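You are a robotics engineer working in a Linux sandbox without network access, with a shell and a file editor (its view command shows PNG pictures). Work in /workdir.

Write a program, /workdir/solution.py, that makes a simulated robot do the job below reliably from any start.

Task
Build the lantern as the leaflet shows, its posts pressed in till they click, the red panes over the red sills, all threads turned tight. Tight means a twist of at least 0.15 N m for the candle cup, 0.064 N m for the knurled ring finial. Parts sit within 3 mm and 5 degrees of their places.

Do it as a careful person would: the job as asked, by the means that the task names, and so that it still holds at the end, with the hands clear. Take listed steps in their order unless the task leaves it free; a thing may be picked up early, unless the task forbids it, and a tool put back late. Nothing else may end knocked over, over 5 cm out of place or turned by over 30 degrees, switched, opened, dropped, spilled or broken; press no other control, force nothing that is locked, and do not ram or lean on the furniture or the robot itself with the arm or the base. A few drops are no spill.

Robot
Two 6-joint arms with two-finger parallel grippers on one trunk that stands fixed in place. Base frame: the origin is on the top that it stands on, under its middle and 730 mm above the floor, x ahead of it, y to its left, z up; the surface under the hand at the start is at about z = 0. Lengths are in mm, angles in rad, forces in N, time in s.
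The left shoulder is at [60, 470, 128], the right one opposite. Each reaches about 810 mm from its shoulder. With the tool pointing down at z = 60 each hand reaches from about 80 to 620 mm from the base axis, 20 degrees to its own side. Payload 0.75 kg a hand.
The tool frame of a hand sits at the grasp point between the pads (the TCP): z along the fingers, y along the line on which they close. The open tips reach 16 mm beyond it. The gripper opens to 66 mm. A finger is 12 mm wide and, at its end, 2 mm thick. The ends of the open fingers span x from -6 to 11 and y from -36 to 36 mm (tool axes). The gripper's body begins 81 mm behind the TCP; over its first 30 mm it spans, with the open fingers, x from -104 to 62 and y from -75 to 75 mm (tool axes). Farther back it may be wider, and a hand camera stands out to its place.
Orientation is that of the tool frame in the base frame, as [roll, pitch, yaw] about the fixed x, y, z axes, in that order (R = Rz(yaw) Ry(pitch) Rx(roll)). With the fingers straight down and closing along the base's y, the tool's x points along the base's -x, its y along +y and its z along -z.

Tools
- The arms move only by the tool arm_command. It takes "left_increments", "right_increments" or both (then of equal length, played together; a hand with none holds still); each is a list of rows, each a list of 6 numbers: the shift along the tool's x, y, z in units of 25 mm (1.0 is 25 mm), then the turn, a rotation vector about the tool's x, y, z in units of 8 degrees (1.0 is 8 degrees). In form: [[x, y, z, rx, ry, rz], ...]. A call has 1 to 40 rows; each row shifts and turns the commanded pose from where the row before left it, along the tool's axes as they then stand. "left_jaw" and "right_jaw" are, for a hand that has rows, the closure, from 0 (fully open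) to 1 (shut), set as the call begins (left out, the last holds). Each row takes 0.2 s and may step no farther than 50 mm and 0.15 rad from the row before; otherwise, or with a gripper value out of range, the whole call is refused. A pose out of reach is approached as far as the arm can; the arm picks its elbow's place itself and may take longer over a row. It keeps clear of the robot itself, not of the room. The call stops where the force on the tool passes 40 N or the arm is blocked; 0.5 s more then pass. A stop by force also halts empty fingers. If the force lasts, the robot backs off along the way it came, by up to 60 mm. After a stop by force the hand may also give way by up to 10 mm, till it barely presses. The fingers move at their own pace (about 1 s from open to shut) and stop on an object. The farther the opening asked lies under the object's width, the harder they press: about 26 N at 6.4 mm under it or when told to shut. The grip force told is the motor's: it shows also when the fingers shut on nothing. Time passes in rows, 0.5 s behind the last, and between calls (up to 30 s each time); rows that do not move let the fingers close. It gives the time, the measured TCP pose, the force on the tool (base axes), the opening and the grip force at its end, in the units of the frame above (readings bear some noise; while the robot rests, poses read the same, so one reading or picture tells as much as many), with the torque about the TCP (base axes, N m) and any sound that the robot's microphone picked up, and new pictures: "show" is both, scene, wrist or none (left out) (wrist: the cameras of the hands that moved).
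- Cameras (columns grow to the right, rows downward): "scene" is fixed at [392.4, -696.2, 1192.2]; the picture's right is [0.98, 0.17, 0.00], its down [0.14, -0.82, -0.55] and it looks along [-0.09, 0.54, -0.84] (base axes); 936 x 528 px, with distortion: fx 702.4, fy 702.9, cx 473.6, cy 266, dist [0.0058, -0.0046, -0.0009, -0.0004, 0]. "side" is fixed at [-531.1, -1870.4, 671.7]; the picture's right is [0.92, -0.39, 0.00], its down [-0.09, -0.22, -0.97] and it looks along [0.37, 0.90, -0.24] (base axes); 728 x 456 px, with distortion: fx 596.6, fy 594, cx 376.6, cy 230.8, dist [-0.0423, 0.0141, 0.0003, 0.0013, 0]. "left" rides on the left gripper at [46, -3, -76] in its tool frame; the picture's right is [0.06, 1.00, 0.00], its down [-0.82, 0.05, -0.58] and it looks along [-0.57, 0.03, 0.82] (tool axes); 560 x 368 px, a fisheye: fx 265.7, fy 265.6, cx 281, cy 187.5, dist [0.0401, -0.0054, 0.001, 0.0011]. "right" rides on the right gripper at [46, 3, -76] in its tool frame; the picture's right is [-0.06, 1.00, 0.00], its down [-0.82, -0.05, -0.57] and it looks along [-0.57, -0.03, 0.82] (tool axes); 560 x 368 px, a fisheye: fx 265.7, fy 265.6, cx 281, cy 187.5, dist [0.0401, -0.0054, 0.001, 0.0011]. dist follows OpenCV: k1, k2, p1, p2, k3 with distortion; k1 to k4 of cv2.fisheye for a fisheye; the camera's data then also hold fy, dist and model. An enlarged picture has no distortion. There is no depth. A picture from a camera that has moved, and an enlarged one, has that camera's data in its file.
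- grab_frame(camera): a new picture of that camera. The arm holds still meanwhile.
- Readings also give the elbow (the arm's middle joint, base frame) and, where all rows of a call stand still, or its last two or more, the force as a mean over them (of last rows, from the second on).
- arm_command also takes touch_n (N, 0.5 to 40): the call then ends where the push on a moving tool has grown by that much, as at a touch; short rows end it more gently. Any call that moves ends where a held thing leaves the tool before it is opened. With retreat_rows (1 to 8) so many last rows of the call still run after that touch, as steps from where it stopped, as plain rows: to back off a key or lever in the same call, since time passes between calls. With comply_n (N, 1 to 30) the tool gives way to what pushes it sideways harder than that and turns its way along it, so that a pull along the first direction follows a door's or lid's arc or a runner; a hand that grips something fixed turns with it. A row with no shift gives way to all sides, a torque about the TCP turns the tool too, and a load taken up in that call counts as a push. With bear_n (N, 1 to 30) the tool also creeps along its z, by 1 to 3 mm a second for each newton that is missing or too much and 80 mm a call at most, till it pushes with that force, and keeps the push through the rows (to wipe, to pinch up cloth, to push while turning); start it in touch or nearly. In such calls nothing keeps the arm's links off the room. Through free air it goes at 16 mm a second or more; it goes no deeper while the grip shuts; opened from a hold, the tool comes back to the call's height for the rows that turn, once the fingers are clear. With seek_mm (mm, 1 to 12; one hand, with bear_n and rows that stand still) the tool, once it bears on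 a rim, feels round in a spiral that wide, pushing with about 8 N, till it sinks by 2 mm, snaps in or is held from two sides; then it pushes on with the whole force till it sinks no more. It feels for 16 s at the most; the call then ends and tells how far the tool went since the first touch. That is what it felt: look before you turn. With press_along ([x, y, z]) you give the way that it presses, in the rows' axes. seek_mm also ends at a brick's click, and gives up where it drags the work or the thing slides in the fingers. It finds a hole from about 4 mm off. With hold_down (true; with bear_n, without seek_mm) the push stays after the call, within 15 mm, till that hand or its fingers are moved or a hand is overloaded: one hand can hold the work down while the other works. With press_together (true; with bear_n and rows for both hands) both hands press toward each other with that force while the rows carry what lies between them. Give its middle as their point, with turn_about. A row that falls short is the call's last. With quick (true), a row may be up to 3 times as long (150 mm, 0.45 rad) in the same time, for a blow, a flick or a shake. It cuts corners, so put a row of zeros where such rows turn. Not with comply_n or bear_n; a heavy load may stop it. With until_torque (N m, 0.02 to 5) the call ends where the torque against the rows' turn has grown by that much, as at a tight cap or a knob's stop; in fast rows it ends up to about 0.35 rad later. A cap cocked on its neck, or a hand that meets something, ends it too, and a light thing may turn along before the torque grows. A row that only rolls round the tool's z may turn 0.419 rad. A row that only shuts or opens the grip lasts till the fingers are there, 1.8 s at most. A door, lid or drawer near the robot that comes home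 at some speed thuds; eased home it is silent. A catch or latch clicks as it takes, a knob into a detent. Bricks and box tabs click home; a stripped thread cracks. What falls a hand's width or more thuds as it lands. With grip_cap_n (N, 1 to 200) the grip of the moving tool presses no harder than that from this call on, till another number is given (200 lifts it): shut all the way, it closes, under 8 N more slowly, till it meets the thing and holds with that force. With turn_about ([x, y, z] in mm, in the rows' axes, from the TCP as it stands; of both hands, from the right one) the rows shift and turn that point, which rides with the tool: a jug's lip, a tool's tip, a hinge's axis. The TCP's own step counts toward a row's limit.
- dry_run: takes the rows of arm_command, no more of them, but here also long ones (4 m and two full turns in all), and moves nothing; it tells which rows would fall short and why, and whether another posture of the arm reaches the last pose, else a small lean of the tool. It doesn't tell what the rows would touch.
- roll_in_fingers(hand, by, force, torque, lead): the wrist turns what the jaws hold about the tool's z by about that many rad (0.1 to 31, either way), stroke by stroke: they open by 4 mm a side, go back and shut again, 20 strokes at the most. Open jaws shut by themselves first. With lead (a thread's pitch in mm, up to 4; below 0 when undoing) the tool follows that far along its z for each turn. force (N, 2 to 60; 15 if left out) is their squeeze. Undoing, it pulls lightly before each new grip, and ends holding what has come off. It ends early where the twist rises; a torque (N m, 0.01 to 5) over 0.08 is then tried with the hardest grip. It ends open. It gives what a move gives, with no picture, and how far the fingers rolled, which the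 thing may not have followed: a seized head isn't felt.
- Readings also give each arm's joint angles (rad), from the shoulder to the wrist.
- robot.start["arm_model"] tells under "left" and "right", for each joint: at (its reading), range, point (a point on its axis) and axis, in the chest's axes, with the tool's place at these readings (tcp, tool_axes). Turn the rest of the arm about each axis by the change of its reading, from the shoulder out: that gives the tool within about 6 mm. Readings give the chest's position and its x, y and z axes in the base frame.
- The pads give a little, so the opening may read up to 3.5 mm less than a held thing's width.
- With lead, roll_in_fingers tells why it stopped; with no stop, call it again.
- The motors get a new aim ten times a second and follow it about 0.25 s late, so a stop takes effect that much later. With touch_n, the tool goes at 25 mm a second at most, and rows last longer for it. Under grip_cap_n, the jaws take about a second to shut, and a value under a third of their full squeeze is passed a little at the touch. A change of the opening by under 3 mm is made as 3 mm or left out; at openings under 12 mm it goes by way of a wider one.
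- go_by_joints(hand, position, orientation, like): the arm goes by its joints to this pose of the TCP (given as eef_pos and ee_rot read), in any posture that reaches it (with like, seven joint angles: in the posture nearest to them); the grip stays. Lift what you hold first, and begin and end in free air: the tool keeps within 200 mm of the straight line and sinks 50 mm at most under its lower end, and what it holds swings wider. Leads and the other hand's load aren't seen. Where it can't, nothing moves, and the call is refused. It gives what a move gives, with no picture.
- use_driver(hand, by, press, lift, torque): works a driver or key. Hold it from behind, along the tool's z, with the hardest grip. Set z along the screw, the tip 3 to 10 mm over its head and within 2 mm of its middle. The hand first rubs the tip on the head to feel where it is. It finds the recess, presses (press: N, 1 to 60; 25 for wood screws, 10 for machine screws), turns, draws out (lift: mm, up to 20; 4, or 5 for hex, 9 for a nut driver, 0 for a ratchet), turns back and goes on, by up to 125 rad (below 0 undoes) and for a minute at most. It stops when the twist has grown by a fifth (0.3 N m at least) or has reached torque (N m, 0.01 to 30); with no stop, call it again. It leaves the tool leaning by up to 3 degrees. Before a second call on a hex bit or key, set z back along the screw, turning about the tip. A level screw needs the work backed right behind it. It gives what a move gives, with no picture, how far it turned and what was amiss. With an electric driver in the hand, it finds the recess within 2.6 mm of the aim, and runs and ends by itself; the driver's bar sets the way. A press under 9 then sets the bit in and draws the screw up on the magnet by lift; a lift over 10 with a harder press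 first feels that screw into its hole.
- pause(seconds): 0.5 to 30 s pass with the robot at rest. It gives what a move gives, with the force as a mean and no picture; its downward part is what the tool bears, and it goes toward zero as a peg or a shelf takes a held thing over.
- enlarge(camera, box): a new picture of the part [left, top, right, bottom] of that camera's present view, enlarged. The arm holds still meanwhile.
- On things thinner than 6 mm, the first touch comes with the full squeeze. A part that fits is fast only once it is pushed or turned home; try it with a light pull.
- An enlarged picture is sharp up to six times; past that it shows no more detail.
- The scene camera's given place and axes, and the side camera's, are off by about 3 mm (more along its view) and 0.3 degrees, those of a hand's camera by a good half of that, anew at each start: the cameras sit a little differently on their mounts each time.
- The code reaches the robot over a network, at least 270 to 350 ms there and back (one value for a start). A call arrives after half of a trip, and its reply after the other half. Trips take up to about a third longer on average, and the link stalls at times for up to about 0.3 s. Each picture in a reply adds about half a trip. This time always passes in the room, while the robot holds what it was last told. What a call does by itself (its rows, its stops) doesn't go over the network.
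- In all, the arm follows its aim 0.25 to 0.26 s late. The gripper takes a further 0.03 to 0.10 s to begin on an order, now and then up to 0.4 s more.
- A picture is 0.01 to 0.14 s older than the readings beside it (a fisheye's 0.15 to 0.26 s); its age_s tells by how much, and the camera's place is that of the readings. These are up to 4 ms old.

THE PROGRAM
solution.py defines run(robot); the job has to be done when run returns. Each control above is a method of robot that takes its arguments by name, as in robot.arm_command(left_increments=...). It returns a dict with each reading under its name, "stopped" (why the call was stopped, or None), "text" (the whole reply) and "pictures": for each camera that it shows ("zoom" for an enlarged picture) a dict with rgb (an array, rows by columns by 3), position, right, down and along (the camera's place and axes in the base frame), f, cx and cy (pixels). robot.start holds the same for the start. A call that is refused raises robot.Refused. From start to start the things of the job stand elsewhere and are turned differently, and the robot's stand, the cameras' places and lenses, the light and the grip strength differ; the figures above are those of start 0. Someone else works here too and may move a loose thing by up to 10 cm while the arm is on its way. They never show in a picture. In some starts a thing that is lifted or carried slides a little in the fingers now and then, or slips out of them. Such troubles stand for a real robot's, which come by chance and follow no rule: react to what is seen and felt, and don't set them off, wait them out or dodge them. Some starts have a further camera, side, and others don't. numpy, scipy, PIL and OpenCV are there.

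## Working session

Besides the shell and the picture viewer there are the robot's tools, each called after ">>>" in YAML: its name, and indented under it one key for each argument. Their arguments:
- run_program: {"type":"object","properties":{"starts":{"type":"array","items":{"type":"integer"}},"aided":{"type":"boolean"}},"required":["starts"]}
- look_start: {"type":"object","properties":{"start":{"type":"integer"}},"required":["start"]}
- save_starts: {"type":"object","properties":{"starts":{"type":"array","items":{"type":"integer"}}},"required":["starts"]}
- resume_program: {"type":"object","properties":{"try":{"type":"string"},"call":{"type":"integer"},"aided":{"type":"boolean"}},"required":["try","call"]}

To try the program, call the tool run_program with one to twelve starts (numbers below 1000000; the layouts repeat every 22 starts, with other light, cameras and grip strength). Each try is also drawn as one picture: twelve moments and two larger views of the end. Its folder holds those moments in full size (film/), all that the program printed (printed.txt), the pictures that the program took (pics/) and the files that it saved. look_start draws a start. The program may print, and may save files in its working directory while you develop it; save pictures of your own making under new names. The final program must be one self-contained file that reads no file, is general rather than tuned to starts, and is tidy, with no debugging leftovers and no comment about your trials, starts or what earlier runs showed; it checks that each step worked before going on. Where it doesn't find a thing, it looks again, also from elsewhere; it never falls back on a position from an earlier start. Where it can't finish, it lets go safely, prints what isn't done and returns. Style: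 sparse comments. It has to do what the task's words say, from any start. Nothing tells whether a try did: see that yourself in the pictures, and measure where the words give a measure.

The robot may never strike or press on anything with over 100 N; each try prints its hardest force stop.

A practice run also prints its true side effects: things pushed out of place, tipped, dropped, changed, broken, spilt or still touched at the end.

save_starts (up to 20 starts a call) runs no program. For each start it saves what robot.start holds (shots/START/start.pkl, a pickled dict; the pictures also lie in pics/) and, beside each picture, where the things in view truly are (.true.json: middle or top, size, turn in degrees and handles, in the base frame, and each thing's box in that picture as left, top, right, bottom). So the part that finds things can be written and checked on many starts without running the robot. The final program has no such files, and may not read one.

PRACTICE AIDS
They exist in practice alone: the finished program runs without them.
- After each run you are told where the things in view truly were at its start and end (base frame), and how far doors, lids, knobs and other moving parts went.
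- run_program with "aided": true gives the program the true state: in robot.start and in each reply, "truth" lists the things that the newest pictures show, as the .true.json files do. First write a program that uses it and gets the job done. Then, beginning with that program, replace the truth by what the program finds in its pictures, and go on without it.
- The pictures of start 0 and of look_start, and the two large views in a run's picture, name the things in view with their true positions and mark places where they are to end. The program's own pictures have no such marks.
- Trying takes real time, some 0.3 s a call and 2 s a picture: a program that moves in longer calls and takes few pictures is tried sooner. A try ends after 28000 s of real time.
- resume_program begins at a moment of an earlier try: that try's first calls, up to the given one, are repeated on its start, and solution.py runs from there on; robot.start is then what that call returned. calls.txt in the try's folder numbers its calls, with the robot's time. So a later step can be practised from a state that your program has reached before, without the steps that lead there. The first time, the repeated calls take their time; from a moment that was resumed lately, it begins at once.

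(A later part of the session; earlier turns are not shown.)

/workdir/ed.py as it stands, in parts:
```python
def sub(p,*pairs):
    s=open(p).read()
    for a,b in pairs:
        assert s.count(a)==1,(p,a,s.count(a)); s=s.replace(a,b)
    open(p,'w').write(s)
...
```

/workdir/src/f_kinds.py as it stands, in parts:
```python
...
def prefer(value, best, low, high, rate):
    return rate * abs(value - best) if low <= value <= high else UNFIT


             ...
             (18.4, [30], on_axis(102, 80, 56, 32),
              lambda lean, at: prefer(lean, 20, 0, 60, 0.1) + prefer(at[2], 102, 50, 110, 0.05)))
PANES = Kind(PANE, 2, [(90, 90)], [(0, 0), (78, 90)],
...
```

```bash
cd /workdir && cat src/j_job.py
```

```text
# ---------------------------------------------------------------- threads

ADVANCE = 1 / (2 * np.pi)  # mm to the radian
HOME = 1.6  # the height under which a part that turns no further is down on its seat


class Spanner:
    """Screws a round part down with the fingers, stroke by stroke; they take it at a height where it has a width."""

    def __init__(self, job, seat, height, width, squeeze):
        self.job, self.seat, self.thing, self.height, self.width, self.squeeze = job, seat, seat.part, height, width, squeeze
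        options = []
        for arm in job.arms:
            yaws = heading(self.thing.centre - arm.chain.shoulder) + np.linspace(2.4, -2.4, 49)
            for lean in np.arange(0, 61, 10) * DEG:
                Q, before = (arm.solve(self.tools(yaws, lean) @ shift(-EZ * back)) for back in (0, 25))
                fine = (strain(Q) < 5) & within_limits(before)
                fine &= job.clearance(arm, Q, spare(width), [self.thing], []) > 1.5
                runs = np.split(np.arange(len(yaws)), np.flatnonzero(np.diff(fine)) + 1)
                options += [(np.ptp(yaws[r]) - 1.5 * lean, arm, lean, yaws[r]) for r in runs if fine[r[0]] and len(r) > 6]
        if not options:
            raise Trouble('no room to turn the %s' % self.thing.name)
        self.arm, self.lean, yaws = max(options, key=lambda o: o[0])[1:]
        self.yaws, self.yaw = np.linspace(yaws[0], yaws[-1], 10 if self.lean else 6), yaws[0]
        job.make_way(self.arm, self.arm.solve(self.tools(self.yaws, self.lean)))
        job.travel(self.arm, self.arm.solve(self.tools(self.yaw, self.lean) @ shift(-EZ * 25)), jaw=spare(width))
        self.measure(2)
        self.arm.slide(self.tools(self.yaw, self.lean), pace=8)

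    def tools(self, yaws, lean):
        return pose(down(yaws, lean), apply(self.thing.T, EZ * self.height)) @ shift(-PAD * [0.6, 1, 1])

    def measure(self, sigma=1.0):
        """How high the part stands over its seat."""
        self.view = self.job.look(self.arm, marks=self.job.lantern())
        fit = self.job.refit(self.thing, self.view, [0.7 * sigma, 0.7 * sigma, sigma, 0.01, 0.01, 0.01], self.thing.figure)
        if not (self.view.placed and fit.sound):
            raise Trouble('the %s is not where it was' % self.thing.name)
        self.thing.T = fit.T
        return self.seat.error(fit.T)[2]

    def swing(self, yaw, sink=0.0):
        yaw = max(yaw, self.yaws[-1])
        yaws = np.linspace(self.yaw, yaw, int(abs(yaw - self.yaw) / 0.08) + 2)[1:]
        path, self.yaw = self.arm.solve(shift(-EZ * sink) @ self.tools(yaws, self.lean)), yaw
        self.arm.follow(path, 38 - 10 * self.lean * bool(sink), free=not sink)

    def seize(self):
        self.arm.settle(self.tools(self.yaw, self.lean), within=(1, 1.5, 1.5 * DEG), tries=3)
        self.arm.grip(0, self.squeeze)
        if abs(self.arm.opening - self.width + 1) > 3.5:
            raise Trouble('the fingers missed the %s' % self.thing.name)

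    def tighten(self):
        """Turns till the part is down on its seat and a stroke finds it fast, or till the fingers only slip on it."""
        lowest, expected, in_vain, fast = np.inf, np.inf, 0.0, False
        while in_vain < 16 and not fast:
            self.swing(self.yaws[0])
            height = self.measure()
            if height < lowest - 0.4:
                lowest, in_vain = height, 0.0
            stopped = self.stroke(min(height, expected))
            turned = self.yaws[0] - self.yaw
            expected, in_vain = height - ADVANCE * turned, in_vain + max(turned, 2)
            fast = stopped and expected < HOME
        self.job.withdraw(self.arm)
        return fast or lowest < HOME


class CupSpanner(Spanner):
    """Goes by the twist that the arm feels, in short steps once the cup is nearly down."""

    TWIST, STEP, FREE_RUN = 0.24, 0.14, 0.8

    def __init__(self, job, seat):
        super().__init__(job, seat, 22, 44.4, 20)
        friction = [self.twist(yaw) for yaw in self.yaws[1:]]
        self.idle = partial(np.interp, xp=self.yaws[:0:-1], fp=gaussian_filter1d(friction[::-1], 0.8 if self.lean else 3))

    def twist(self, *swing):
        """The twist about the cup's axis, at the end of a swing or else at rest."""
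        if swing:
            self.swing(*swing)
        reply = self.arm.reply if swing else self.job.robot.pause(seconds=0.5)
        lever = (self.arm.tool()[:3, 3] - self.thing.centre) / 1000
        return (reply[self.arm.name + '_torque'] + np.cross(lever, reply[self.arm.name + '_contact_force']))[2]

    def feel(self):
        return np.mean([self.twist() for _ in range(3)])

    def stroke(self, height):
        self.seize()
        step, held = max((height - self.FREE_RUN) / ADVANCE, self.STEP), -np.inf
        while self.yaw > self.yaws[-1] and self.arm.opening > self.width - 4 and held < self.idle(self.yaw) + self.TWIST:
            felt, step = self.twist(self.yaw - step, 2.5), self.STEP
            held = self.feel() if felt > self.idle(self.yaw) + 0.8 * self.TWIST else -np.inf
        self.arm.grip(spare(self.width))
        return held > self.idle(self.yaw) + self.TWIST and held > self.feel() + 0.8 * self.TWIST


class FinialSpanner(Spanner):
    """Squeezes so that the fingers slip at over twice the twist asked for, and watches whether the loop turns along."""

    def __init__(self, job, seat):
        super().__init__(job, seat, 9, 24.2, 14)
        self.headings = []

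    def stroke(self, height):
        turns = self.thing.T @ pose(rz(around(6) / 2))
        fits = [Fit(self.view, [(FINIAL, T)], T, (0.3, 0.3, 0.3, 0.005, 0.005, 0.25), effort=0) for T in turns]
        self.thing.T = max(fits, key=lambda fit: fit.score).T
        self.headings.append(heading(self.thing.T[:3, 0]))
        if len(self.headings) > 2 and np.abs(wrap(np.diff(self.headings[-3:]), np.pi)).max() < 0.3 and height < HOME:
            return True
        self.seize()
        self.swing(self.yaw - (2 * np.pi if height > 2.5 else 2.2), 2.5)
        self.arm.grip(spare(self.width))
        return False


# ---------------------------------------------------------------- the job

LANTERN = blocks_shape(500, np.vstack([polygon(r, 6, z) for r, z in ((89, 0), (80, 140), (50, 165), (15, 195))]))


def upright(turns, at, yaw=0.0):
    return pose(rz(yaw + around(turns)), at)


class Job(Hands):
    def __init__(self, robot):
        super().__init__(robot)
        self.loose = [Thing(name, kind.shape, None, kind) for name, kind in (
            ('dome', DOMES), ('crown ring', RINGS), ('candle', CANDLES), ('candle cup', CUPS), ('finial', FINIALS))]
        self.cup, self.finial = self.loose[-2:]
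        self.base, self.sockets, self.first_red = None, None, None

    def survey(self):
        """Finds the board, in the scene's picture or else in a hand's, and then the loose parts."""
        scene = View(self.robot.grab_frame(camera='scene')['pictures']['scene'])
        scene.blockers = [(s, inv(scene.T) @ T, 8) for arm in self.arms for s, T in arm.parts()]
        for source in (None, *self.arms):
            for arm in self.arms:
                arm.forget()
            T = find_kit(self.picture(source) if source else scene)
            self.things = kit_at(pose(rz(heading(T[:3, 0])), [T[0, 3], T[1, 3], BOARD_TOP])) + self.loose
            if all([self.look(arm).placed for arm in self.arms]):
                self.base = self.things[1]
                self.base.placed = True
                return self.search(self.loose)
        raise Trouble('the kit is nowhere to be seen')

    def redness(self, patches, normal, rise):
        """How red each patch, (thing, points on it), is; seen from where its face shows."""
        points = [apply(thing.T, P) for thing, P in patches]
        readings, arm, shun = [[] for _ in patches], self.free_arm(np.mean(points, (0, 1))), []
        for attempt in range(4):
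            self.vantage(arm, np.vstack(points), 280, rise, shun=shun)
            view = self.look(arm)
            shun.append(view.T[:3, 3])
            for (thing, _), P, found in zip(patches, points, readings):
                facing = np.abs(unit(P - view.T[:3, 3]) @ thing.T[:3, :3] @ normal) > 0.25
                u, v = np.rint(view.project(P[self.in_sight(view, P, [thing]) & facing])).astype(int).T
                found += list(np.log((view.rgb[v, u, 0] + 10.0) / (view.rgb[v, u, 1] + 10.0)))
            values = np.array([np.median(found) if len(found) > 5 else np.nan for found in readings])
            if np.diff(np.sort(values))[2] > 0.15 and np.isfinite(values).all():
                break
        return np.nan_to_num(values, nan=np.nanmean(values))

    def sort_panes(self):
        panes = [t for t in self.things if t.kind is PANES]
        red = self.redness([(t, grid([-2], range(-20, 21, 8), range(40, 95, 8))) for t in panes], EX, 45 * DEG)
        for pane, rank in zip(panes, np.argsort(np.argsort(red))):
            pane.name = 'red pane' if rank > 2 else 'brass pane'

    def sort_sills(self):
        top = grid(SILL_CIRCLE + np.array([-2, 0, 2]), range(-15, 16, 5), [SILL_TOP])
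        red = self.redness([(self.base, top @ rz(a + 30 * DEG).T) for a in around(6)], EZ, 55 * DEG)
        self.first_red = int(red[1::2].sum() > red[::2].sum())

    def track(self, arm):
        """Finds the base anew, since it stands loose on the board; what is built on it goes along."""
        built, shun = self.lantern(), []
        for spread in (4, 8, 40, 40):
            if shun:
                self.vantage(arm, self.base.corners, 300, 55 * DEG, shun=shun[1:])
            view = self.look(arm, marks=[t for t in self.standing(built) if t.firm])
            shun.append(view.T[:3, 3])
            cov = covariance((spread, spread, 0.5, 0.003, 0.003, spread / 130))
            fit = Fit(view, models(built), self.base.T, cov + carry(2 * view.cov, np.eye(4), self.base.T),
                      models(self.standing(built)))
            if fit.sound and fit.count > 80:
                x = cov @ fit.prior @ fit.x * [1, 1, 0, 0, 0, 1]
                level = motion(self.base.T, x * (norm(x * [1, 1, 1, 1, 1, 100]) > 2.5))
                for thing in built:
                    thing.T = level @ thing.T
                return
        raise Trouble('the base is nowhere to be seen')

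    def face_wick(self, candle):
        """Makes sure which end of the candle has the wick."""
        arm = self.free_arm(candle.centre)
        self.vantage(arm, candle.corners, 200, 60 * DEG)
        self.look(arm)
        view, ends = self.picture(arm, candle.centre + 1.5 * (candle.corners - candle.centre)), []
        for T in (candle.T, candle.T @ pose(rx(np.pi), 2 * CANDLE.middle)):
            T = Fit(view, [(CANDLE, T)], shift(candle.centre), (3, 3, 3, 0.06, 0.06, 0.06)).T
            wick = Fit(view, [(WICK, T)], shift(apply(T, EZ * 48)), np.repeat([0.6, 0.05], 3), search=False, effort=0)
            ends.append((wick.score if wick.count > 2 else 0.45, T))
        candle.T = max(ends, key=lambda end: end[0])[1]

    # ------------------------------------------------------------ one part

    def sight_in(self, thing, seat, arm=None, shun=()):
        """Looks whether a thing stands in or near a seat, and notes its pose if so; an arm that is named stays put."""
        T = seat.poses[0] if thing.T is None else seat.nearest(thing.T)
        corners, middle = apply(T, thing.shape.corners), apply(T, thing.shape.middle)
        if not arm:
            arm = self.free_arm(middle)
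            self.vantage(arm, corners, 260, 45 * DEG, shun=shun)
        view = self.look(arm, np.vstack([corners, seat.mouth(30)]), seat.final and self.lantern())
        others = models(self.standing([thing]))
        fit = Fit(view, [(thing.figure, T)], shift(middle), (1.5, 1.5, 5, 0.025, 0.025, 0.03), others)
        if view.placed and fit.sound:
            sight = unit(middle - view.T[:3, 3])  # a picture tells little about the place along it
            thing.T = shift(-sight * np.clip(sight[:2] @ fit.x[:2] / (sight[:2] @ sight[:2] + 0.1), -4, 4)) @ fit.T
            thing.sunk = max(seat.depth - seat.error(thing.T)[2], 0)
        return view.placed and fit.sound

    def recover_part(self, part, seat):
        """Finds a lost part: it may have fallen into its seat, or back into its rack, or lie on the table."""
        for place in (seat, part.home):
            if part.last is not None and place and norm((place.poses[0][:3, 3] - part.last)[:2]) < 30:
                if self.sight_in(part, place):
                    seat.part = part if seat.has_caught(part.T) else None
                    return
        self.search([part], part.last)

    def fetch(self, parts, seat):
        """Gets the handiest of some like parts into a hand."""
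        if parts[0].kind is CANDLES and (parts[0].T[2, 2] < 0.9 or parts[0].last is not None):
            self.face_wick(parts[0])
        for attempt in range(2):
            best = UNFIT, None, None
            for part in parts:
                cost, choice = self.plan(part, seat, best[0])
                best = (cost, choice, part) if choice else best
            if best[1]:
                return self.take(best[2], *best[1])
            self.lay_out(parts[0], seat)
        raise Trouble('no way to grip the %s' % parts[0].name)

    def verify(self, arm, seat):
        """Checks that the part sits in its seat, first from where this hand's camera is."""
        part, middle, shun = seat.part, shift(seat.part.shape.middle), []
        for watcher in (arm, None, None):
            seen = self.sight_in(part, seat, watcher, shun)
            error = gap(seat.nearest(part.T) @ middle, part.T @ middle)
            if seen and norm(error[:3]) < 2.3 and norm(error[3:]) < 3.5 * DEG:
                part.T, part.placed, part.firm = seat.nearest(part.T), True, True
                return
            shun.append((watcher or self.free_arm(part.centre)).lens.T[:3, 3])
        if not seat.threaded and part.kind is not POSTS:
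            seat.part = None
        raise Trouble('the %s does not sit in its place' % part.name)

    def put_in(self, parts, seat):
        """Gets one of some like parts into a seat; gives the hand that has just let go of it, if any."""
        for part in parts:
            if part.T is None and not seat.part:
                self.recover_part(part, seat)
        if seat.part:
            if self.sight_in(seat.part, seat) and seat.has_caught(seat.part.T):
                return None
            seat.part.lose()
            seat.part = None
            raise Trouble('the %s has left its place' % parts[0].name)
        if all(part.T is None for part in parts):
            raise Trouble('the %s is nowhere to be seen' % parts[0].name)
        if not self.holder():
            self.fetch([part for part in parts if part.T is not None], seat)
        arm = self.holder()
        self.insert(arm, seat)
        if seat.threaded:
            arm.dip(2)
        else:
            self.lower(arm, seat)
        self.let_go(arm, seat)
        return arm

    def mount(self, name, seat, finish):
        watcher = finish(self.put_in([t for t in self.things if t.name == name and not t.placed], seat), seat)
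        with suppress(Trouble):
            self.track(watcher)
        self.verify(watcher, seat)
        self.heard.clear()

    def holder(self):
        return next((arm for arm in self.arms if arm.held), None)

    # Each finish takes the hand that has just let go, if any, and gives the arm best placed to check the result.

    def leave(self, arm, seat):
        if not arm:
            return self.free_arm(seat.part.centre)
        self.withdraw(arm)
        return self.other(arm)

    def press_home(self, arm, seat):
        """Takes a post by its pin, so that the fingertips bear on its shoulder, and presses till it clicks."""
        post, height = seat.part, POST_SHOULDER + 8.0
        post.T = seat.nearest(post.T)
        if not arm:
            choice = self.plan(post, seat)[1]
            if not choice:
                raise Trouble('no room to press the post')
            arm = choice[0]
            self.approach(post, *choice)
        tool = arm.tool()
        R = down(heading(tool[:3, 1]) - np.pi / 2, min(np.arccos(-tool[2, 2]), 30 * DEG))
        for attempt in range(6):
            if 'snap' in self.heard:
                break
            tool = pose(R, apply(seat.nearest(post.T), EZ * height)) @ shift(-PAD)
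            if attempt:
                self.look(arm, marks=self.lantern())
            arm.slide(tool, pace=8)
            arm.settle(tool, within=(1, 1, 1.5 * DEG))
            arm.grip(0)
            if 2.5 < arm.opening < 8:
                self.bear_down(arm)
            else:
                height += 2 if arm.opening > 8 else -2
            arm.grip(32)
        self.withdraw(arm)
        if 'snap' not in self.heard:
            raise Trouble('the post has not clicked')
        return self.other(arm)

    def bear_down(self, arm):
        start = arm.tool()[:3, 3]
        with suppress(Trouble):
            for force in range(6, 35, 4):
                if 'snap' in self.heard or norm(arm.tool()[:3, 3] - start) > 8 or arm.opening < 2:
                    break
                arm.follow([arm.q], push=-EZ * force)
        arm.follow([arm.q], free=False)

    def screw_down(self, arm, seat):
        watcher = self.leave(arm, seat)
        if seat.tight:
            return watcher
        spanner = (CupSpanner if seat.part is self.cup else FinialSpanner)(self, seat)
        seat.tight = spanner.tighten()
        if not seat.tight:
            seat.part = None
            raise Trouble('the %s does not screw down' % spanner.thing.name)
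        return spanner.arm

    # ------------------------------------------------------------ all parts

    def cup_seat(self):
        return Seat(self.base, upright(24, EZ * CUP_FOOT), STUD_TOP - CUP_FOOT, 5.5, 24, 0.7, threaded=True)

    def finial_seat(self):
        return Seat(self.base, upright(24, EZ * (DOME_SEAT + DOME_NECK)), DOME_STUD - DOME_NECK, 7.2, 14, 0.7, threaded=True)

    def post_seats(self):
        seats = [Seat(self.base, upright(6, at), SOCKET_TOP - POST_FOOT, 8.5, 12, 1.4) for at in polygon(POST_CIRCLE, 6, POST_FOOT)]
        return sorted(seats, key=lambda seat: -norm(seat.poses[0][:3, 3] - self.arms[0].chain.shoulder))

    def ready_finial(self):
        """Moves the finial away while there is room, if the lantern would later be in the way of the hand."""
        seat, coming = self.finial_seat(), [Thing('lantern', LANTERN, self.base.T)]
        if self.at_hand(self.finial) and not self.plan_among(self.things + coming, self.finial, seat, 14)[1]:
            self.lay_out(self.finial, seat, coming)

    def ready_cup(self):
        """Stands aside the posts that keep the hand from the cup."""
        seat = self.cup_seat()
        if self.at_hand(self.cup):
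            posts = sorted((t for t in self.standing() if t.kind is POSTS), key=lambda t: norm(t.centre - self.cup.centre))[:3]
            for post in posts:
                if not self.plan(self.cup, seat)[1] and self.plan_among(self.standing(posts), self.cup, seat)[1]:
                    self.lay_out(post, self.sockets[0], [Thing('hand', LANTERN, shift(self.cup.centre))])

    def at_hand(self, thing):
        """Empties the hands, and tells whether it is known where a thing lies."""
        if self.holder():
            self.put_aside(self.holder())
        self.search([thing], thing.last)
        return thing.T is not None

    def steps(self):
        """The leaflet's steps: the part, its seat, and what is left to do once it is in."""
        base = self.base
        yield 'candle cup', self.cup_seat(), self.screw_down
        yield 'candle', Seat(base, upright(24, EZ * (CUP_FOOT + 14)), 16, 12, 24), self.leave
        for seat in self.sockets:
            yield 'post', seat, self.press_home
        self.persist(self.sort_sills)
        for k in sorted(range(6), key=lambda k: -abs(base.T[:3, :3] @ polar(1, (k * 60 + 30) * DEG) @ [1, 1.7, 0])):
            a = (k * 60 + 30) * DEG
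            seat = Seat(base, upright(2, polar(SILL_CIRCLE, a, SILL_TOP), a), POST_FOOT + POST_LENGTH - SILL_TOP, 99.5, 34, 0.8, 28)
            yield 'red pane' if k % 2 == self.first_red else 'brass pane', seat, self.leave
        yield 'crown ring', Seat(base, upright(6, EZ * RING_SEAT), 9, 5, 70), self.leave
        yield 'dome', Seat(base, upright(6, EZ * DOME_SEAT), DOME_PLATE, 3.5, 70), self.leave
        yield 'finial', self.finial_seat(), self.screw_down

    def persist(self, task, *details, tries=7):
        """Tries a task again after each mishap; a grip that keeps failing is given up."""
        failures = 0
        for attempt in range(tries):
            try:
                if attempt:
                    self.track(self.free_arm(self.base.centre))
                    arm = self.holder()
                    failures = failures + 1 if arm else 0
                    if arm and failures > (1 if arm.opening > THIN else 2):
                        failures = 0
                        self.put_aside(arm)
                return task(*details)
            except (Trouble, self.robot.Refused) as mishap:
                trouble = Trouble(mishap)
                for arm in self.arms:
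                    self.free(arm)
        raise trouble

    def prepare(self):
        self.survey()
        self.persist(self.sort_panes)
        self.persist(self.track, self.arms[1])
        self.sockets = self.post_seats()
        for ready in (self.ready_finial, self.ready_cup):
            with suppress(Trouble):
                self.persist(ready, tries=3)

    def build(self):
        self.prepare()
        for step in self.steps():
            self.persist(self.mount, *step)

    def stand_back(self):
        for arm in self.arms:
            with suppress(Trouble):
                if arm.held:
                    self.put_aside(arm)
                self.park(arm)


def run(robot):
    job = Job(robot)
    try:
        job.build()
        print('The lantern is built.')
    except Trouble as trouble:
        left = [thing.name for thing in job.things or job.loose if thing.kind and not thing.placed]
        print('Not finished: %s. Not in place: %s.' % (trouble, ', '.join(left)))
    finally:
        job.stand_back()
```

```bash
cd /workdir && cat mk.sh rec.py devtools.py exp12.py; echo -----; cat sim.py; echo -----; cat lv.sh rp.py dev.py ed.py
```

```text
#!/bin/bash
# mk.sh EXP [RUN CALL]
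cat src/*.py rec.py devtools.py $1 > solution.py
if [ -n "$2" ]; then echo "STATE=($3,'$(cat runs/$2/cp_$3.txt)')" >> solution.py; fi
python -c "import ast;ast.parse(open('solution.py').read())"

LAST=[None]
class Recorder:
    def __init__(self, robot):
        import pickle
        self._r=robot; self.start=robot.start; self.Refused=robot.Refused; self._n=0; self._p=pickle
        self._f=open('log.pkl','wb'); self._dump('start',{},robot.start,0); self.note=None
    def _dump(self,name,kw,r,dt):
        r=dict(r)
        if r.get('pictures'):
            r['pictures']={c:{**p,'rgb':cv2.imencode('.jpg',np.ascontiguousarray(p['rgb'][...,::-1]),[cv2.IMWRITE_JPEG_QUALITY,97,cv2.IMWRITE_JPEG_SAMPLING_FACTOR,cv2.IMWRITE_JPEG_SAMPLING_FACTOR_444])[1].tobytes()} for c,p in r['pictures'].items()}
        self._p.dump(dict(n=self._n,name=name,kw=kw,r=r,dt=dt,note=getattr(self,'note',None) if self._n else None),self._f); self._f.flush()
    def __getattr__(self,name):
        if name=='note': return None
        f=getattr(self._r,name)
        def g(**kw):
            t=time.time()
            if t-T0>LIMIT: raise TimeoutError('time')
            r=f(**kw); self._n+=1; LAST[0]=r; self._dump(name,kw,r,time.time()-t); return r
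        return g

# ======================================================================== DEV
import resource, time, pickle, base64, zlib, sys, traceback, io
np.set_printoptions(precision=2,suppress=True,linewidth=220)
LOG=open('log.txt','w'); REC=[None]; STATE=None; T0=time.time()
def log(*a):
    print('[%d]'%(REC[0]._n if REC[0] else -1),*a,file=LOG,flush=True)
def fmt(d): return np.round(np.r_[d[:3],d[3:]/DEG],1)
_look=Bench.look
def look(self,arm,points=None,marks=None):
    T0=arm.tool(); v=_look(self,arm,points,marks)
    log('  look',arm.name,'zoom' if points is not None else '','%.2f/%.2f'%(LASTFIT[0].score,LASTFIT[0].proof),'' if v.placed else 'UNPLACED','corr',fmt(gap(T0,arm.tool())),'sd',fmt(np.sqrt(np.diag(carry(v.cov,np.eye(4),shift(T0[:3,3]))))))
    v.log[1]=v.T; return v
Bench.look=look
NAMES={id(v):k for k,v in list(globals().items()) if isinstance(v,(Shape,Kind))}
NAMES[id(FINGERS[0])]='FINGERS[0]'; NAMES[id(FINGERS[1])]='FINGERS[1]'
LASTFIT=[None]; FITS=[]; QUIET=[]; VIEWS=[]
_fit=Fit.__init__
def fit_init(self,view,things,*a,**k):
    _fit(self,view,things,*a,**k); views=[view]; LASTFIT[0]=self
    if len(things)==1 and hasattr(views[0],'n') and not QUIET and sys._getframe(2).f_code.co_name!='look':
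        log('    fit',NAMES[id(things[0][0])],'score %.2f/%.2f n %d'%(self.score,self.proof,self.count),'x',fmt(self.x),'sd',fmt(np.sqrt(np.diag(self.cov))))
        FITS.append((views[-1].n,views[-1].T,NAMES[id(things[0][0])],self.T,self.score))
Fit.__init__=fit_init
def trace(cls,*names):
    for name in names:
        def wrap_(f,name=name):
            def g(self,*a,**k):
                t=time.process_time(); log('>',name,*[getattr(x,'name','') for x in a])
                try: return f(self,*a,**k)
                except Trouble as e: log('! trouble in',name,e); raise
                finally:
                    if time.process_time()-t>8: log('<',name,'cpu %.1f'%(time.process_time()-t))
            return g
        if hasattr(cls,name): setattr(cls,name,wrap_(getattr(cls,name)))
trace(Bench,'travel','vantage'); trace(Hands,'take','bring','let_go','line_up','insert','lower','lay_out','set_down')
_settle=Arm.settle
def settle(self,T,point=PAD,*a,**k):
    n=REC[0]._n; r=_settle(self,T,point,*a,**k)
    log('   settle','calls',REC[0]._n-n,'left',fmt(gap(T@shift(point),self.tool()@shift(point)))); return r
Arm.settle=settle
_read=Arm.read
def read(self,reply):
    _read(self,reply)
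    if reply.get('stopped') or reply.get('heard'): log('   !!',self.name,'stopped:',reply.get('stopped'),'heard:',reply.get('heard'))
Arm.read=read
_fw=fit_widely
def fit_widely(*a): LASTFIT[0]=_fw(*a); return LASTFIT[0]
_watch=Hands.watch
def watch(self,arm,seat):
    T=_watch(self,arm,seat); R=seat.poses[0][:3,:3] if arm.held.kind is PANES else np.eye(3); e=seat.error(T); P=carry(arm.hold_doubt,T,pose(R,T[:3,3]))
    log('  SEEN',arm.held.name,fmt(np.r_[e[:3]@R,e[3:]@R]),'+-',np.sqrt(np.diag(P))[:3].round(1),'from',(unit(T[:3,3]-self.other(arm).lens.T[:3,3])@R).round(1),'F',np.round(arm.reply[arm.name+'_contact_force']))
    return T
Hands.watch=watch
def logged(cls,name,show):
    f=getattr(cls,name)
    def g(self,*a,**k):
        r=f(self,*a,**k); log('  ='+name,*show(self,r,*a)); return r
    setattr(cls,name,g)
trace(Job,'verify','sight_in','recover_part','face_wick','press_home','bear_down','screw_down','mount','sort_panes','sort_sills','ready_finial','ready_cup','track')
trace(Hands,'approach','put_aside','free','withdraw'); trace(Finder,'search','confirm'); trace(Spanner,'tighten')
logged(Job,'sight_in',lambda s,r,t,seat,*a:(t.name,r,t.T is not None and fmt(seat.error(t.T))))
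logged(Spanner,'measure',lambda s,r,*a:('%.2f'%r,))
logged(CupSpanner,'feel',lambda s,r,*a:('%.2f'%r,))
logged(Arm,'grip',lambda s,r,*a:(s.name,a,s.opening))
logged(Job,'redness',lambda s,r,*a:(r,))
logged(Job,'track',lambda s,r,*a:(fmt(gap(s.things[0].T@pose(rz(30*DEG)),s.base.T)),))
logged(Hands,'take',lambda s,r,t,arm,G,w:(t.name,arm.name,'lean %.0f'%(np.arccos(np.clip(-G[2,2],-1,1))/DEG),'w',arm.opening,'hold',fmt(gap(inv(G),arm.hold))))
logged(Spanner,'swing',lambda s,r,*a:('%.2f'%(s.arm.reply[s.arm.name+'_torque']+np.cross((s.arm.tool()[:3,3]-s.thing.centre)/1000,s.arm.reply[s.arm.name+'_contact_force']))[2],'w',s.arm.opening,np.round(s.arm.reply[s.arm.name+'_contact_force'])))
logged(CupSpanner,'stroke',lambda s,r,h:(r,'%.1f'%(s.yaws[0]-s.yaw),'lean %.0f'%(s.lean/DEG),'%.2f'%(s.idle(s.yaw)+s.TWIST)))
logged(FinialSpanner,'stroke',lambda s,r,h:(r,'%.1f'%(s.yaws[0]-s.yaw),'lean %.0f'%(s.lean/DEG),'%.2f'%((s.headings[-2:][0]-s.headings[-1]+.3)%np.pi-.3)))
logged(Hands,'enters',lambda s,r,a,seat:(a.held.name,r))
def short(r): return [l for l in r['text'].split('\n') if not l.startswith(('right','chest','left','clock'))]
_pic=Bench.picture
def picture(self,arm,points=None):
    v=_pic(self,arm,points); v.n=REC[0]._n; v.log=[v.n,v.T,[(NAMES[id(s)],U,m) for s,U,m in v.blockers],[(t.name,NAMES[id(t.shape)],t.T,t.firm,t.placed) for t in self.standing()]]; VIEWS.append(v.log); return v
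Bench.picture=picture
_g=Finder.guesses
def guesses(self,view,thing,*a):
    QUIET.append(1); r=_g(self,view,thing,*a); QUIET.pop()
    log('   guesses',thing.name,' '.join('%.2f/%.2f%s'%(f.proof,f.score,np.round(apply(f.T,thing.shape.middle)).astype(int).tolist()) for f in r[:2]))
    if r: FITS.append((view.n,view.T,NAMES[id(thing.shape)],r[0].T,r[0].score))
    return r
Finder.guesses=guesses
CLASSES={c.__name__:c for c in (Job,Arm,Chain,View,Thing,Seat)}
class Saver(pickle.Pickler):
    def persistent_id(self,o):
        if isinstance(o,Recorder): return 'REC[0]'
        if isinstance(o,(Shape,Kind)): return NAMES[id(o)]
        if isinstance(o,type) and o.__name__ in CLASSES: return o.__name__
        if isinstance(o,np.ndarray) and o.dtype==np.uint8 and o.size>9999: return 'None'
class Loader(pickle.Unpickler):
    def persistent_load(self,name): return eval(name)
def checkpoint(job,label):
    b=io.BytesIO(); Saver(b,2).dump(job); n=REC[0]._n
    open('cp_%d.txt'%n,'w').write(base64.b64encode(zlib.compress(b.getvalue())).decode()); log('CHECKPOINT',label,'cpu %.0f'%time.process_time(),'real %.0f'%(time.time()-T0),'rss',resource.getrusage(0).ru_maxrss//1024)
    pickle.dump((VIEWS,FITS),open('fits.pkl','wb'))
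def restore(): return Loader(io.BytesIO(zlib.decompress(base64.b64decode(STATE[1])))).load()
def run(robot):
    robot=Recorder(robot); REC[0]=robot
    if STATE: robot._n=STATE[0]
    try: body(robot)
    except Exception: traceback.print_exc(file=LOG); LOG.flush(); print(traceback.format_exc()[-300:])
    pickle.dump((VIEWS,FITS),open('fits.pkl','wb')); log('cpu',time.process_time())

STOP=99; LIMIT=14000
_sills=Job.sort_sills
Job.sort_sills=lambda s:_sills(s) if s.first_red is None else None
_mount=Job.mount; MIS=[]
def mount(s,*a):
    try: return _mount(s,*a)
    except Trouble as e: MIS.append('%d:%s'%(REC[0]._n,str(e).replace('the ',''))); raise
Job.mount=mount
def body(robot):
    failed=[]
    if STATE: j=restore()
    else:
        j=Job(robot); j.done=0; j.prepare()
        for t in j.loose: log('FOUND',t.name,None if t.T is None else (t.centre.round(),round(np.arccos(np.clip(t.T[2,2],-1,1))/DEG)))
        checkpoint(j,'survey')
    try:
        for k,step in enumerate(j.steps()):
            if j.done<=k<STOP:
                if step[0]=='candle' and failed: continue
                log('STEP',k,step[0])
                try: j.persist(j.mount,*step)
                except Trouble as e:
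                    failed.append(step[0]); log('FAILED',step[0],e); j.stand_back()
                    if len(failed)>1 or step[0] in ('post','crown ring','dome'): break
                j.done=k+1; checkpoint(j,step[0])
        j.stand_back()
    finally: print('FAILED' if failed else 'OK',failed,j.done,'; '.join(MIS))
-----
"""kinematic dry run of the whole job, with perfect sight"""
from dev import *
def state(i):
    j=Job(Fake(start_of(i))); B=true_board(i); j.things=kit_at(B)+j.loose; j.base=j.things[1]; th=truth(i); rng=np.random.default_rng(i)
    for thing,name in zip(j.loose,('dome','ring','candle','cup','finial')):
        tr=[t for t in th if t['name'].endswith(name)]; kind=thing.kind
        if tr: t=tr[0]; c=np.array(t['centre']); R=rz(t['yaw']*DEG if name!='candle' else (wrap(t['yaw']+45,180)-45)*DEG)@rx(t.get('tilt',0)*DEG)
        else: c=apply(B,[rng.uniform(-220,-110),rng.uniform(-140,120),12]); R=rz(rng.uniform(0,7))@rx(103*DEG)
        if name=='ring': R=B[:3,:3]@rz(30*DEG)
        T=pose(R,c-R@kind.shape.middle); T[2,3]=max(j.ground(c),3*(name=='dome'))-(kind.shape.corners@R[2]).min(); thing.T=T
    j.base.placed=True; j.first_red=0
    for k,t in enumerate(j.things[8:14]): t.name=['red pane','brass pane'][k>2]
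    return j
class Refused(Exception): pass
Fake.Refused=Refused
def follow(self,path,pace=26,push=None,jaw=None,**k):
    self.q=np.array(path[-1]); self.opening=self.opening if jaw is None else jaw
    if push is not None: self.heard.add('snap')
    return True
def settle(self,T,point=PAD,above=0,**k): self.q=self.solve(shift(EZ*above)@T); return True
def grip(self,o,f=200): self.opening=o if o else W[0]-1.5 if sys._getframe(1).f_code.co_name!='press_home' else 5
def dip(self,d): self.q=self.solve(shift(-EZ*d)@self.tool())
Arm.follow,Arm.settle,Arm.grip,Arm.dip=follow,settle,grip,dip; W=[0]; OUT=[]
class F:
    def __init__(s,T): s.T=T; s.score=s.proof=.9; s.count=99; s.placed=s.sound=True
Bench.look=lambda s,*a,**k:F(np.eye(4)); Hands.refit=lambda s,t,*a,**k:F(t.T); Hands.inspect=lambda s,arm,m=None:setattr(arm,'hold_doubt',s.slip(arm,1 if arm.opening<5 else .1)+covariance(np.repeat([1.2,.005],3)))
def look(s,arm,*a,**k): return F(arm.tool()@arm.mount)
def gauge(s,arm,view,noise):
    P=arm.hold_doubt; arm.hold_doubt=P@np.linalg.solve(P+noise,noise); OUT[-1]+='.'; return True
Bench.look=look; Hands.gauge=gauge; Job.sight_in=lambda s,t,seat,*a:(setattr(t,'T',seat.nearest(t.T)),1)[1]
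Job.track=Job.face_wick=Job.sort_sills=lambda s,*a:None
_take=Hands.take
def take(s,t,arm,G,w): W[0]=w; OUT.append('%s%d%s'%(arm.name[0],round(np.arccos(np.clip(-G[2,2],-1,1))/DEG),'e'*(w in(58,28.4)))); _take(s,t,arm,G,w)
Hands.take=take
def tighten(sp): OUT.append('(%s%d/%.1f)'%(sp.arm.name[0],round(sp.lean/DEG),np.ptp(sp.yaws))); sp.swing(sp.yaws[-1]); sp.job.withdraw(sp.arm); return True
Spanner.tighten=tighten; CupSpanner.twist=lambda s,*a:0
_lg=Hands.let_go
def let_go(s,arm,seat):
    if arm.held.kind is PANES: OUT.append('v%d'%((arm.tool()@arm.hold)[2,3]-33.8))
    if not seat.final: OUT.append('@%s'%np.round(np.r_[(arm.tool()@arm.hold)[:3,3],(arm.tool()@arm.hold)[2,2]]))
    return _lg(s,arm,seat)
Hands.let_go=let_go
if __name__=='__main__':
  for i in map(int,sys.argv[1:]):
    j=state(i); OUT.clear(); t0=time.time()
    try:
        j.sockets=j.post_seats(); j.ready_finial(); j.ready_cup(); OUT.append('%.0fs'%(time.time()-t0))
        for step in j.steps(): OUT.append('|'); j.mount(*step)
        for a in j.arms: j.park(a)
    except Trouble as e:
        import traceback; OUT.append('TROUBLE %s %s'%(e,[f.name for f in traceback.extract_tb(e.__traceback__)][1:]))
    print('%2d'%i,' '.join(OUT).replace(' | ','|'),'%.0fs'%(time.time()-t0),flush=True)
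-----
#!/bin/bash
# lv.sh RUN a b [pattern]
d=$(ls -d runs/$1* | head -1)
awk -v a=$2 -v b=$3 'match($0,/^\[[0-9]+\]/){n=substr($0,2,RLENGTH-2)+0} n>=a&&n<=b' $d/log.txt | grep -E "${4:-.}" | grep -v "> travel" | sed -E 's/ sd \[.*//; s/  +/ /g; s/\[ /[/g; s/\. / /g; s/\.\]/]/g' | cut -c1-170
from dev import *
class Replay:
    class Refused(Exception): pass
    def __init__(s,run,n,end): s.L={e['n']:e for e in load(run)}; s.n=n; s.end=end; s.start=None
    def __getattr__(s,name):
        def g(**kw):
            s.n+=1; e=s.L[s.n]
            if s.n>s.end or e['name']!=name or (name=='arm_command' and [k for k in kw if 'incr' in k]!=[k for k in e['kw'] if 'incr' in k]): raise SystemExit('stop at %d: %s vs %s'%(s.n,name,e['name']))
            r=dict(e['r'])
            if r.get('pictures'): r['pictures']={c:pic(e,c) for c in r['pictures']}
            return r
        return g
def replay(run,n,end):
    j=restore(run,n); R=j.robot=Replay(run,n,end)
    for a in j.arms: a.robot=R
    j.sort_sills=lambda:None
    return j,R,list(j.steps())[j.done]
import glob,sys,json,pickle,time
from scipy import optimize,ndimage
for _f in sorted(glob.glob('/workdir/src/*.py')): exec(compile(open(_f).read(),_f,'exec'))
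from lg import *; from mont import *
np.set_printoptions(precision=2,suppress=True,linewidth=200)
def draw(view,things,others=(),k=1,crop=False,step=3,col=(255,255,0)):
    im=np.ascontiguousarray(view.rgb[...,::-1]); im=cv2.resize(im,None,fx=k,fy=k,interpolation=cv2.INTER_CUBIC); A=[]
    for s,T in things:
        P,D,w=outline(view,s,T,list(things)+list(others),step)
        if not len(P): continue
        uv=(view.project(P)+.5)*k-.5; A.append(uv)
        for p in uv: cv2.circle(im,(int(p[0]*16),int(p[1]*16)),8,col,-1,cv2.LINE_AA,4)
    if crop and A:
        A=np.vstack(A); lo=np.maximum(A.min(0)-25,0).astype(int); hi=(A.max(0)+25).astype(int); im=im[lo[1]:hi[1],lo[0]:hi[0]]
    return im
def shapefit(make,p0,obs,free,iters=((6,2),(4,1.3),(3,.8),(3,.7)),psig=2.0,others=None):
    """obs: list of [view,T,sigma6]; joint fit of shape parameters and one pose a view"""
    p=dict(p0); n=len(free)
    for reach,width in iters:
        sh=make(**p); shs=[make(**{**p,k:p[k]+.05}) for k in free]; rows=[]
        for i,o in enumerate(obs):
            v,T,sg=o[:3]; eye=apply(inv(T),v.T[:3,3]); P,D,w=outline(v,sh,T,o[3] if len(o)>3 else (),4)
            S=sh.segments(eye); Po=apply(inv(T),P); A=S[:,:3]; d=S[:,3:6]-A
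            t=np.clip(((Po[:,None]-A)*d).sum(2)/np.maximum((d*d).sum(1),1e-9),0,1); e=np.linalg.norm(A+t[...,None]*d-Po[:,None],axis=2)+(S[:,6]<=0)*9; ix=e.argmin(1); t=t[np.arange(len(ix)),ix][:,None]
            uv,al,no=normals(v,P,D); J=np.zeros((len(P),n+6*len(obs)))
            for j,s2 in enumerate(shs):
                S2=s2.segments(eye)[ix]; J[:,j]=((v.project(apply(T,S2[:,:3]*(1-t)+S2[:,3:6]*t))-uv)*no).sum(1)/.05
            F=Fit.__new__(Fit); F.frame=shift(T[:3,3]); F.x=np.zeros(6)
            J[:,n+6*i:n+6*i+6]=F.slopes(v,P,no); rows.append((J,w)+edge_candidates(v,uv,al,no,reach))
        J,w,off,cl=(np.concatenate(v) for v in zip(*rows)); dx=np.zeros(J.shape[1]); sig=np.r_[[psig]*n,np.concatenate([np.maximum(o[2],1e-6) for o in obs])]
        for s in np.geomspace(width,.55*width,7):
            near=cl*np.exp(-.5*((off-(J@dx)[:,None])/s)**2)+1e-12; fo=near.sum(1); k=w*fo/(fo+.12)/(s*s*12)
            H=(J*k[:,None]).T@J+np.diag(sig**-2.); dx=np.linalg.solve(H,(k*(near*off).sum(1)/fo)@J)
        for j,k in enumerate(free): p[k]+=dx[j]
        for i,o in enumerate(obs): o[1]=moved(o[1],dx[n+6*i:n+6*i+6])
    sd=np.sqrt(np.diag(np.linalg.inv(H)))
    print(' '.join(f'{k}={p[k]:.2f}({sd[j]:.2f})' for j,k in enumerate(free)),'inl',(fo>.2).mean().round(2))
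    return p
def truth(i):
    T={}
    for f in glob.glob(f'/workdir/shots/{i%22}/pics/*.true.json'):
        for t in json.load(open(f))['things']: T[(t['name'],tuple(t['centre']))]=t
    return list(T.values())
def true_board(i):
    th=truth(i); r=[t for t in th if t['name']=='crown ring'][0]; a=(r['yaw']+90)*DEG; B=pose(rz(a),np.array(r['centre'])+rz(a)@[-78,-178,-5]); B[2,3]=10
    for _ in range(2):
        P=[];Q=[]
        for t in th:
            if 'post' in t['name']: c=np.array(POST_HOLES)
            elif 'pane' in t['name']: c=np.array(PANE_SLOTS)+[-0.6,0]
            else: continue
            l=apply(inv(B),t['centre'])[:2]; P.append(c[np.linalg.norm(c-l,axis=1).argmin()]); Q.append(t['centre'][:2])
        P=np.array(P,float);Q=np.array(Q); p=P-P.mean(0); q=Q-Q.mean(0); a=np.arctan2((p[:,0]*q[:,1]-p[:,1]*q[:,0]).sum(),(p*q).sum())
        B=pose(rz(a),np.r_[Q.mean(0)-rz(a)[:2,:2]@P.mean(0),10])
    return B
def rd(r,h): return pose(Rotation.from_euler('xyz',r[h+'_ee_rot']).as_matrix(),r[h+'_eef_pos'])

class Fake:
    def __init__(self,start): self.start=start
def start_of(i): return pickle.load(open(f'/workdir/shots/{i%22}/start.pkl','rb'))
def restore(run,n):
    import io,zlib,base64
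    class L(pickle.Unpickler):
        def persistent_load(s,name): return None if name=='REC[0]' else eval(name)
    return L(io.BytesIO(zlib.decompress(base64.b64decode(open(rundir(run)+'/cp_%d.txt'%n).read())))).load()
def why(j,arm,q,opening,but):
    out=[]
    obs=[(t.name,t.shape,t.T) for t in j.standing(but)]+[('room',ROOM,j.things[0].T),('mast',MAST,np.eye(4))]+[('ped',PEDESTAL,a.foot) for a in j.arms]
    for pn,(s,T) in zip(('up','fore','palm','f1','f2'),arm.parts(q,opening)):
        for name,sh,U in obs:
            if name=='ped' and pn in('up','fore'): continue
            out.append((round(float(sh.distance(apply(inv(U)@T,s.points),80).min()),1),pn,name))
    return sorted(out)[:2]
def sub(p,*pairs):
    s=open(p).read()
    for a,b in pairs:
        assert s.count(a)==1,(p,a,s.count(a)); s=s.replace(a,b)
    open(p,'w').write(s)
def between(p,a,b,new):
    s=open(p).read(); i=s.index(a); j=s.index(b,i) if b else len(s); open(p,'w').write(s[:i]+new+s[j:])
```

```bash
cd /workdir && python - <<'E'
from ed import *
sub('src/f_kinds.py',("prefer(at[2], 102, 50, 110, 0.05)))","prefer(at[2], 102, 50, 110, 0.05)), spin=0.3)"))
E
./mk.sh exp12.py 020_start58 677 && ls runs | tail -20
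```

```text
018_start45
018_start46
018_start47
018_start50
018_start51
019_start0
019_start1
020_start52
020_start55
020_start58
020_start59
020_start60
020_start61
020_start63
020_start64
020_start67
020_start69
020_start72
020_start73
021_start60
```

>>> resume_program:
  try: "020_start58"
  call: 677

```text
start 58: the program ran to its end; ended at 3579 s after 511 calls; force stops 0; side effects: none; picture: runs/022_start58/film.png
truly, at the start (base frame, mm): red glass pane middle [251.0, -193.0, 60.0], turned -93.0 degrees; brass flower panel middle [247.0, -283.0, 60.0], turned -93.0 degrees; red glass pane middle [326.0, -197.0, 60.0], turned -93.0 degrees; brass flower panel middle [322.0, -287.0, 60.0], turned -93.0 degrees; red glass pane middle [401.0, -200.0, 60.0], turned -93.0 degrees; brass flower panel middle [397.0, -290.0, 60.0], turned -93.0 degrees; pillar candle middle [177.0, -339.0, 33.0], turned -163.0 degrees; crown ring middle [438.0, 176.0, 15.0], turned -93.0 degrees; lantern dome middle [479.0, 387.0, 57.0], turned 107.0 degrees; fluted post middle [244.0, 172.0, 73.0], turned -93.0 degrees; fluted post middle [247.0, 232.0, 73.0], turned -93.0 degrees; fluted post middle [250.0, 292.0, 73.0], turned -93.0 degrees; fluted post middle [309.0, 169.0, 73.0], turned -93.0 degrees; fluted post middle [312.0, 229.0, 73.0], turned -93.0 degrees; fluted post middle [315.0, 289.0, 73.0], turned -93.0 degrees; candle cup middle [186.0, 306.0, 15.0], turned -167.0 degrees
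truly, at the end (base frame, mm): red glass pane middle [384.0, 55.0, 85.0], turned -34.0 degrees; brass flower panel middle [325.0, 59.0, 85.0], turned -153.0 degrees; red glass pane middle [292.0, 10.0, 85.0], turned -94.0 degrees; brass flower panel middle [410.0, 3.0, 85.0], turned -94.0 degrees; red glass pane middle [377.0, -47.0, 85.0], turned -154.0 degrees; brass flower panel middle [318.0, -43.0, 85.0], turned -34.0 degrees; pillar candle middle [351.0, 6.0, 56.0], turned -138.0 degrees; crown ring middle [351.0, 5.0, 141.0], turned 26.0 degrees; lantern dome middle [352.0, 3.0, 191.0], turned 80.0 degrees; fluted post middle [290.0, -24.0, 82.0], turned 148.0 degrees; fluted post middle [355.0, 74.0, 82.0], turned 148.0 degrees; fluted post middle [294.0, 44.0, 82.0], turned 25.0 degrees; fluted post middle [412.0, 36.0, 82.0], turned -154.0 degrees; fluted post middle [347.0, -62.0, 82.0], turned -33.0 degrees; fluted post middle [408.0, -32.0, 82.0], turned -33.0 degrees; candle cup middle [351.0, 6.0, 34.0], turned 6.0 degrees
FAILED ['finial'] 17 805:finial is not where it was; 814:finial has left its place; 891:finial is nowhere to be seen; 962:finial is nowhere to be seen; 1040:finial is nowhere to be seen; 1117:finial is nowhere to be seen; 1186:finial is nowhere to be seen
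```

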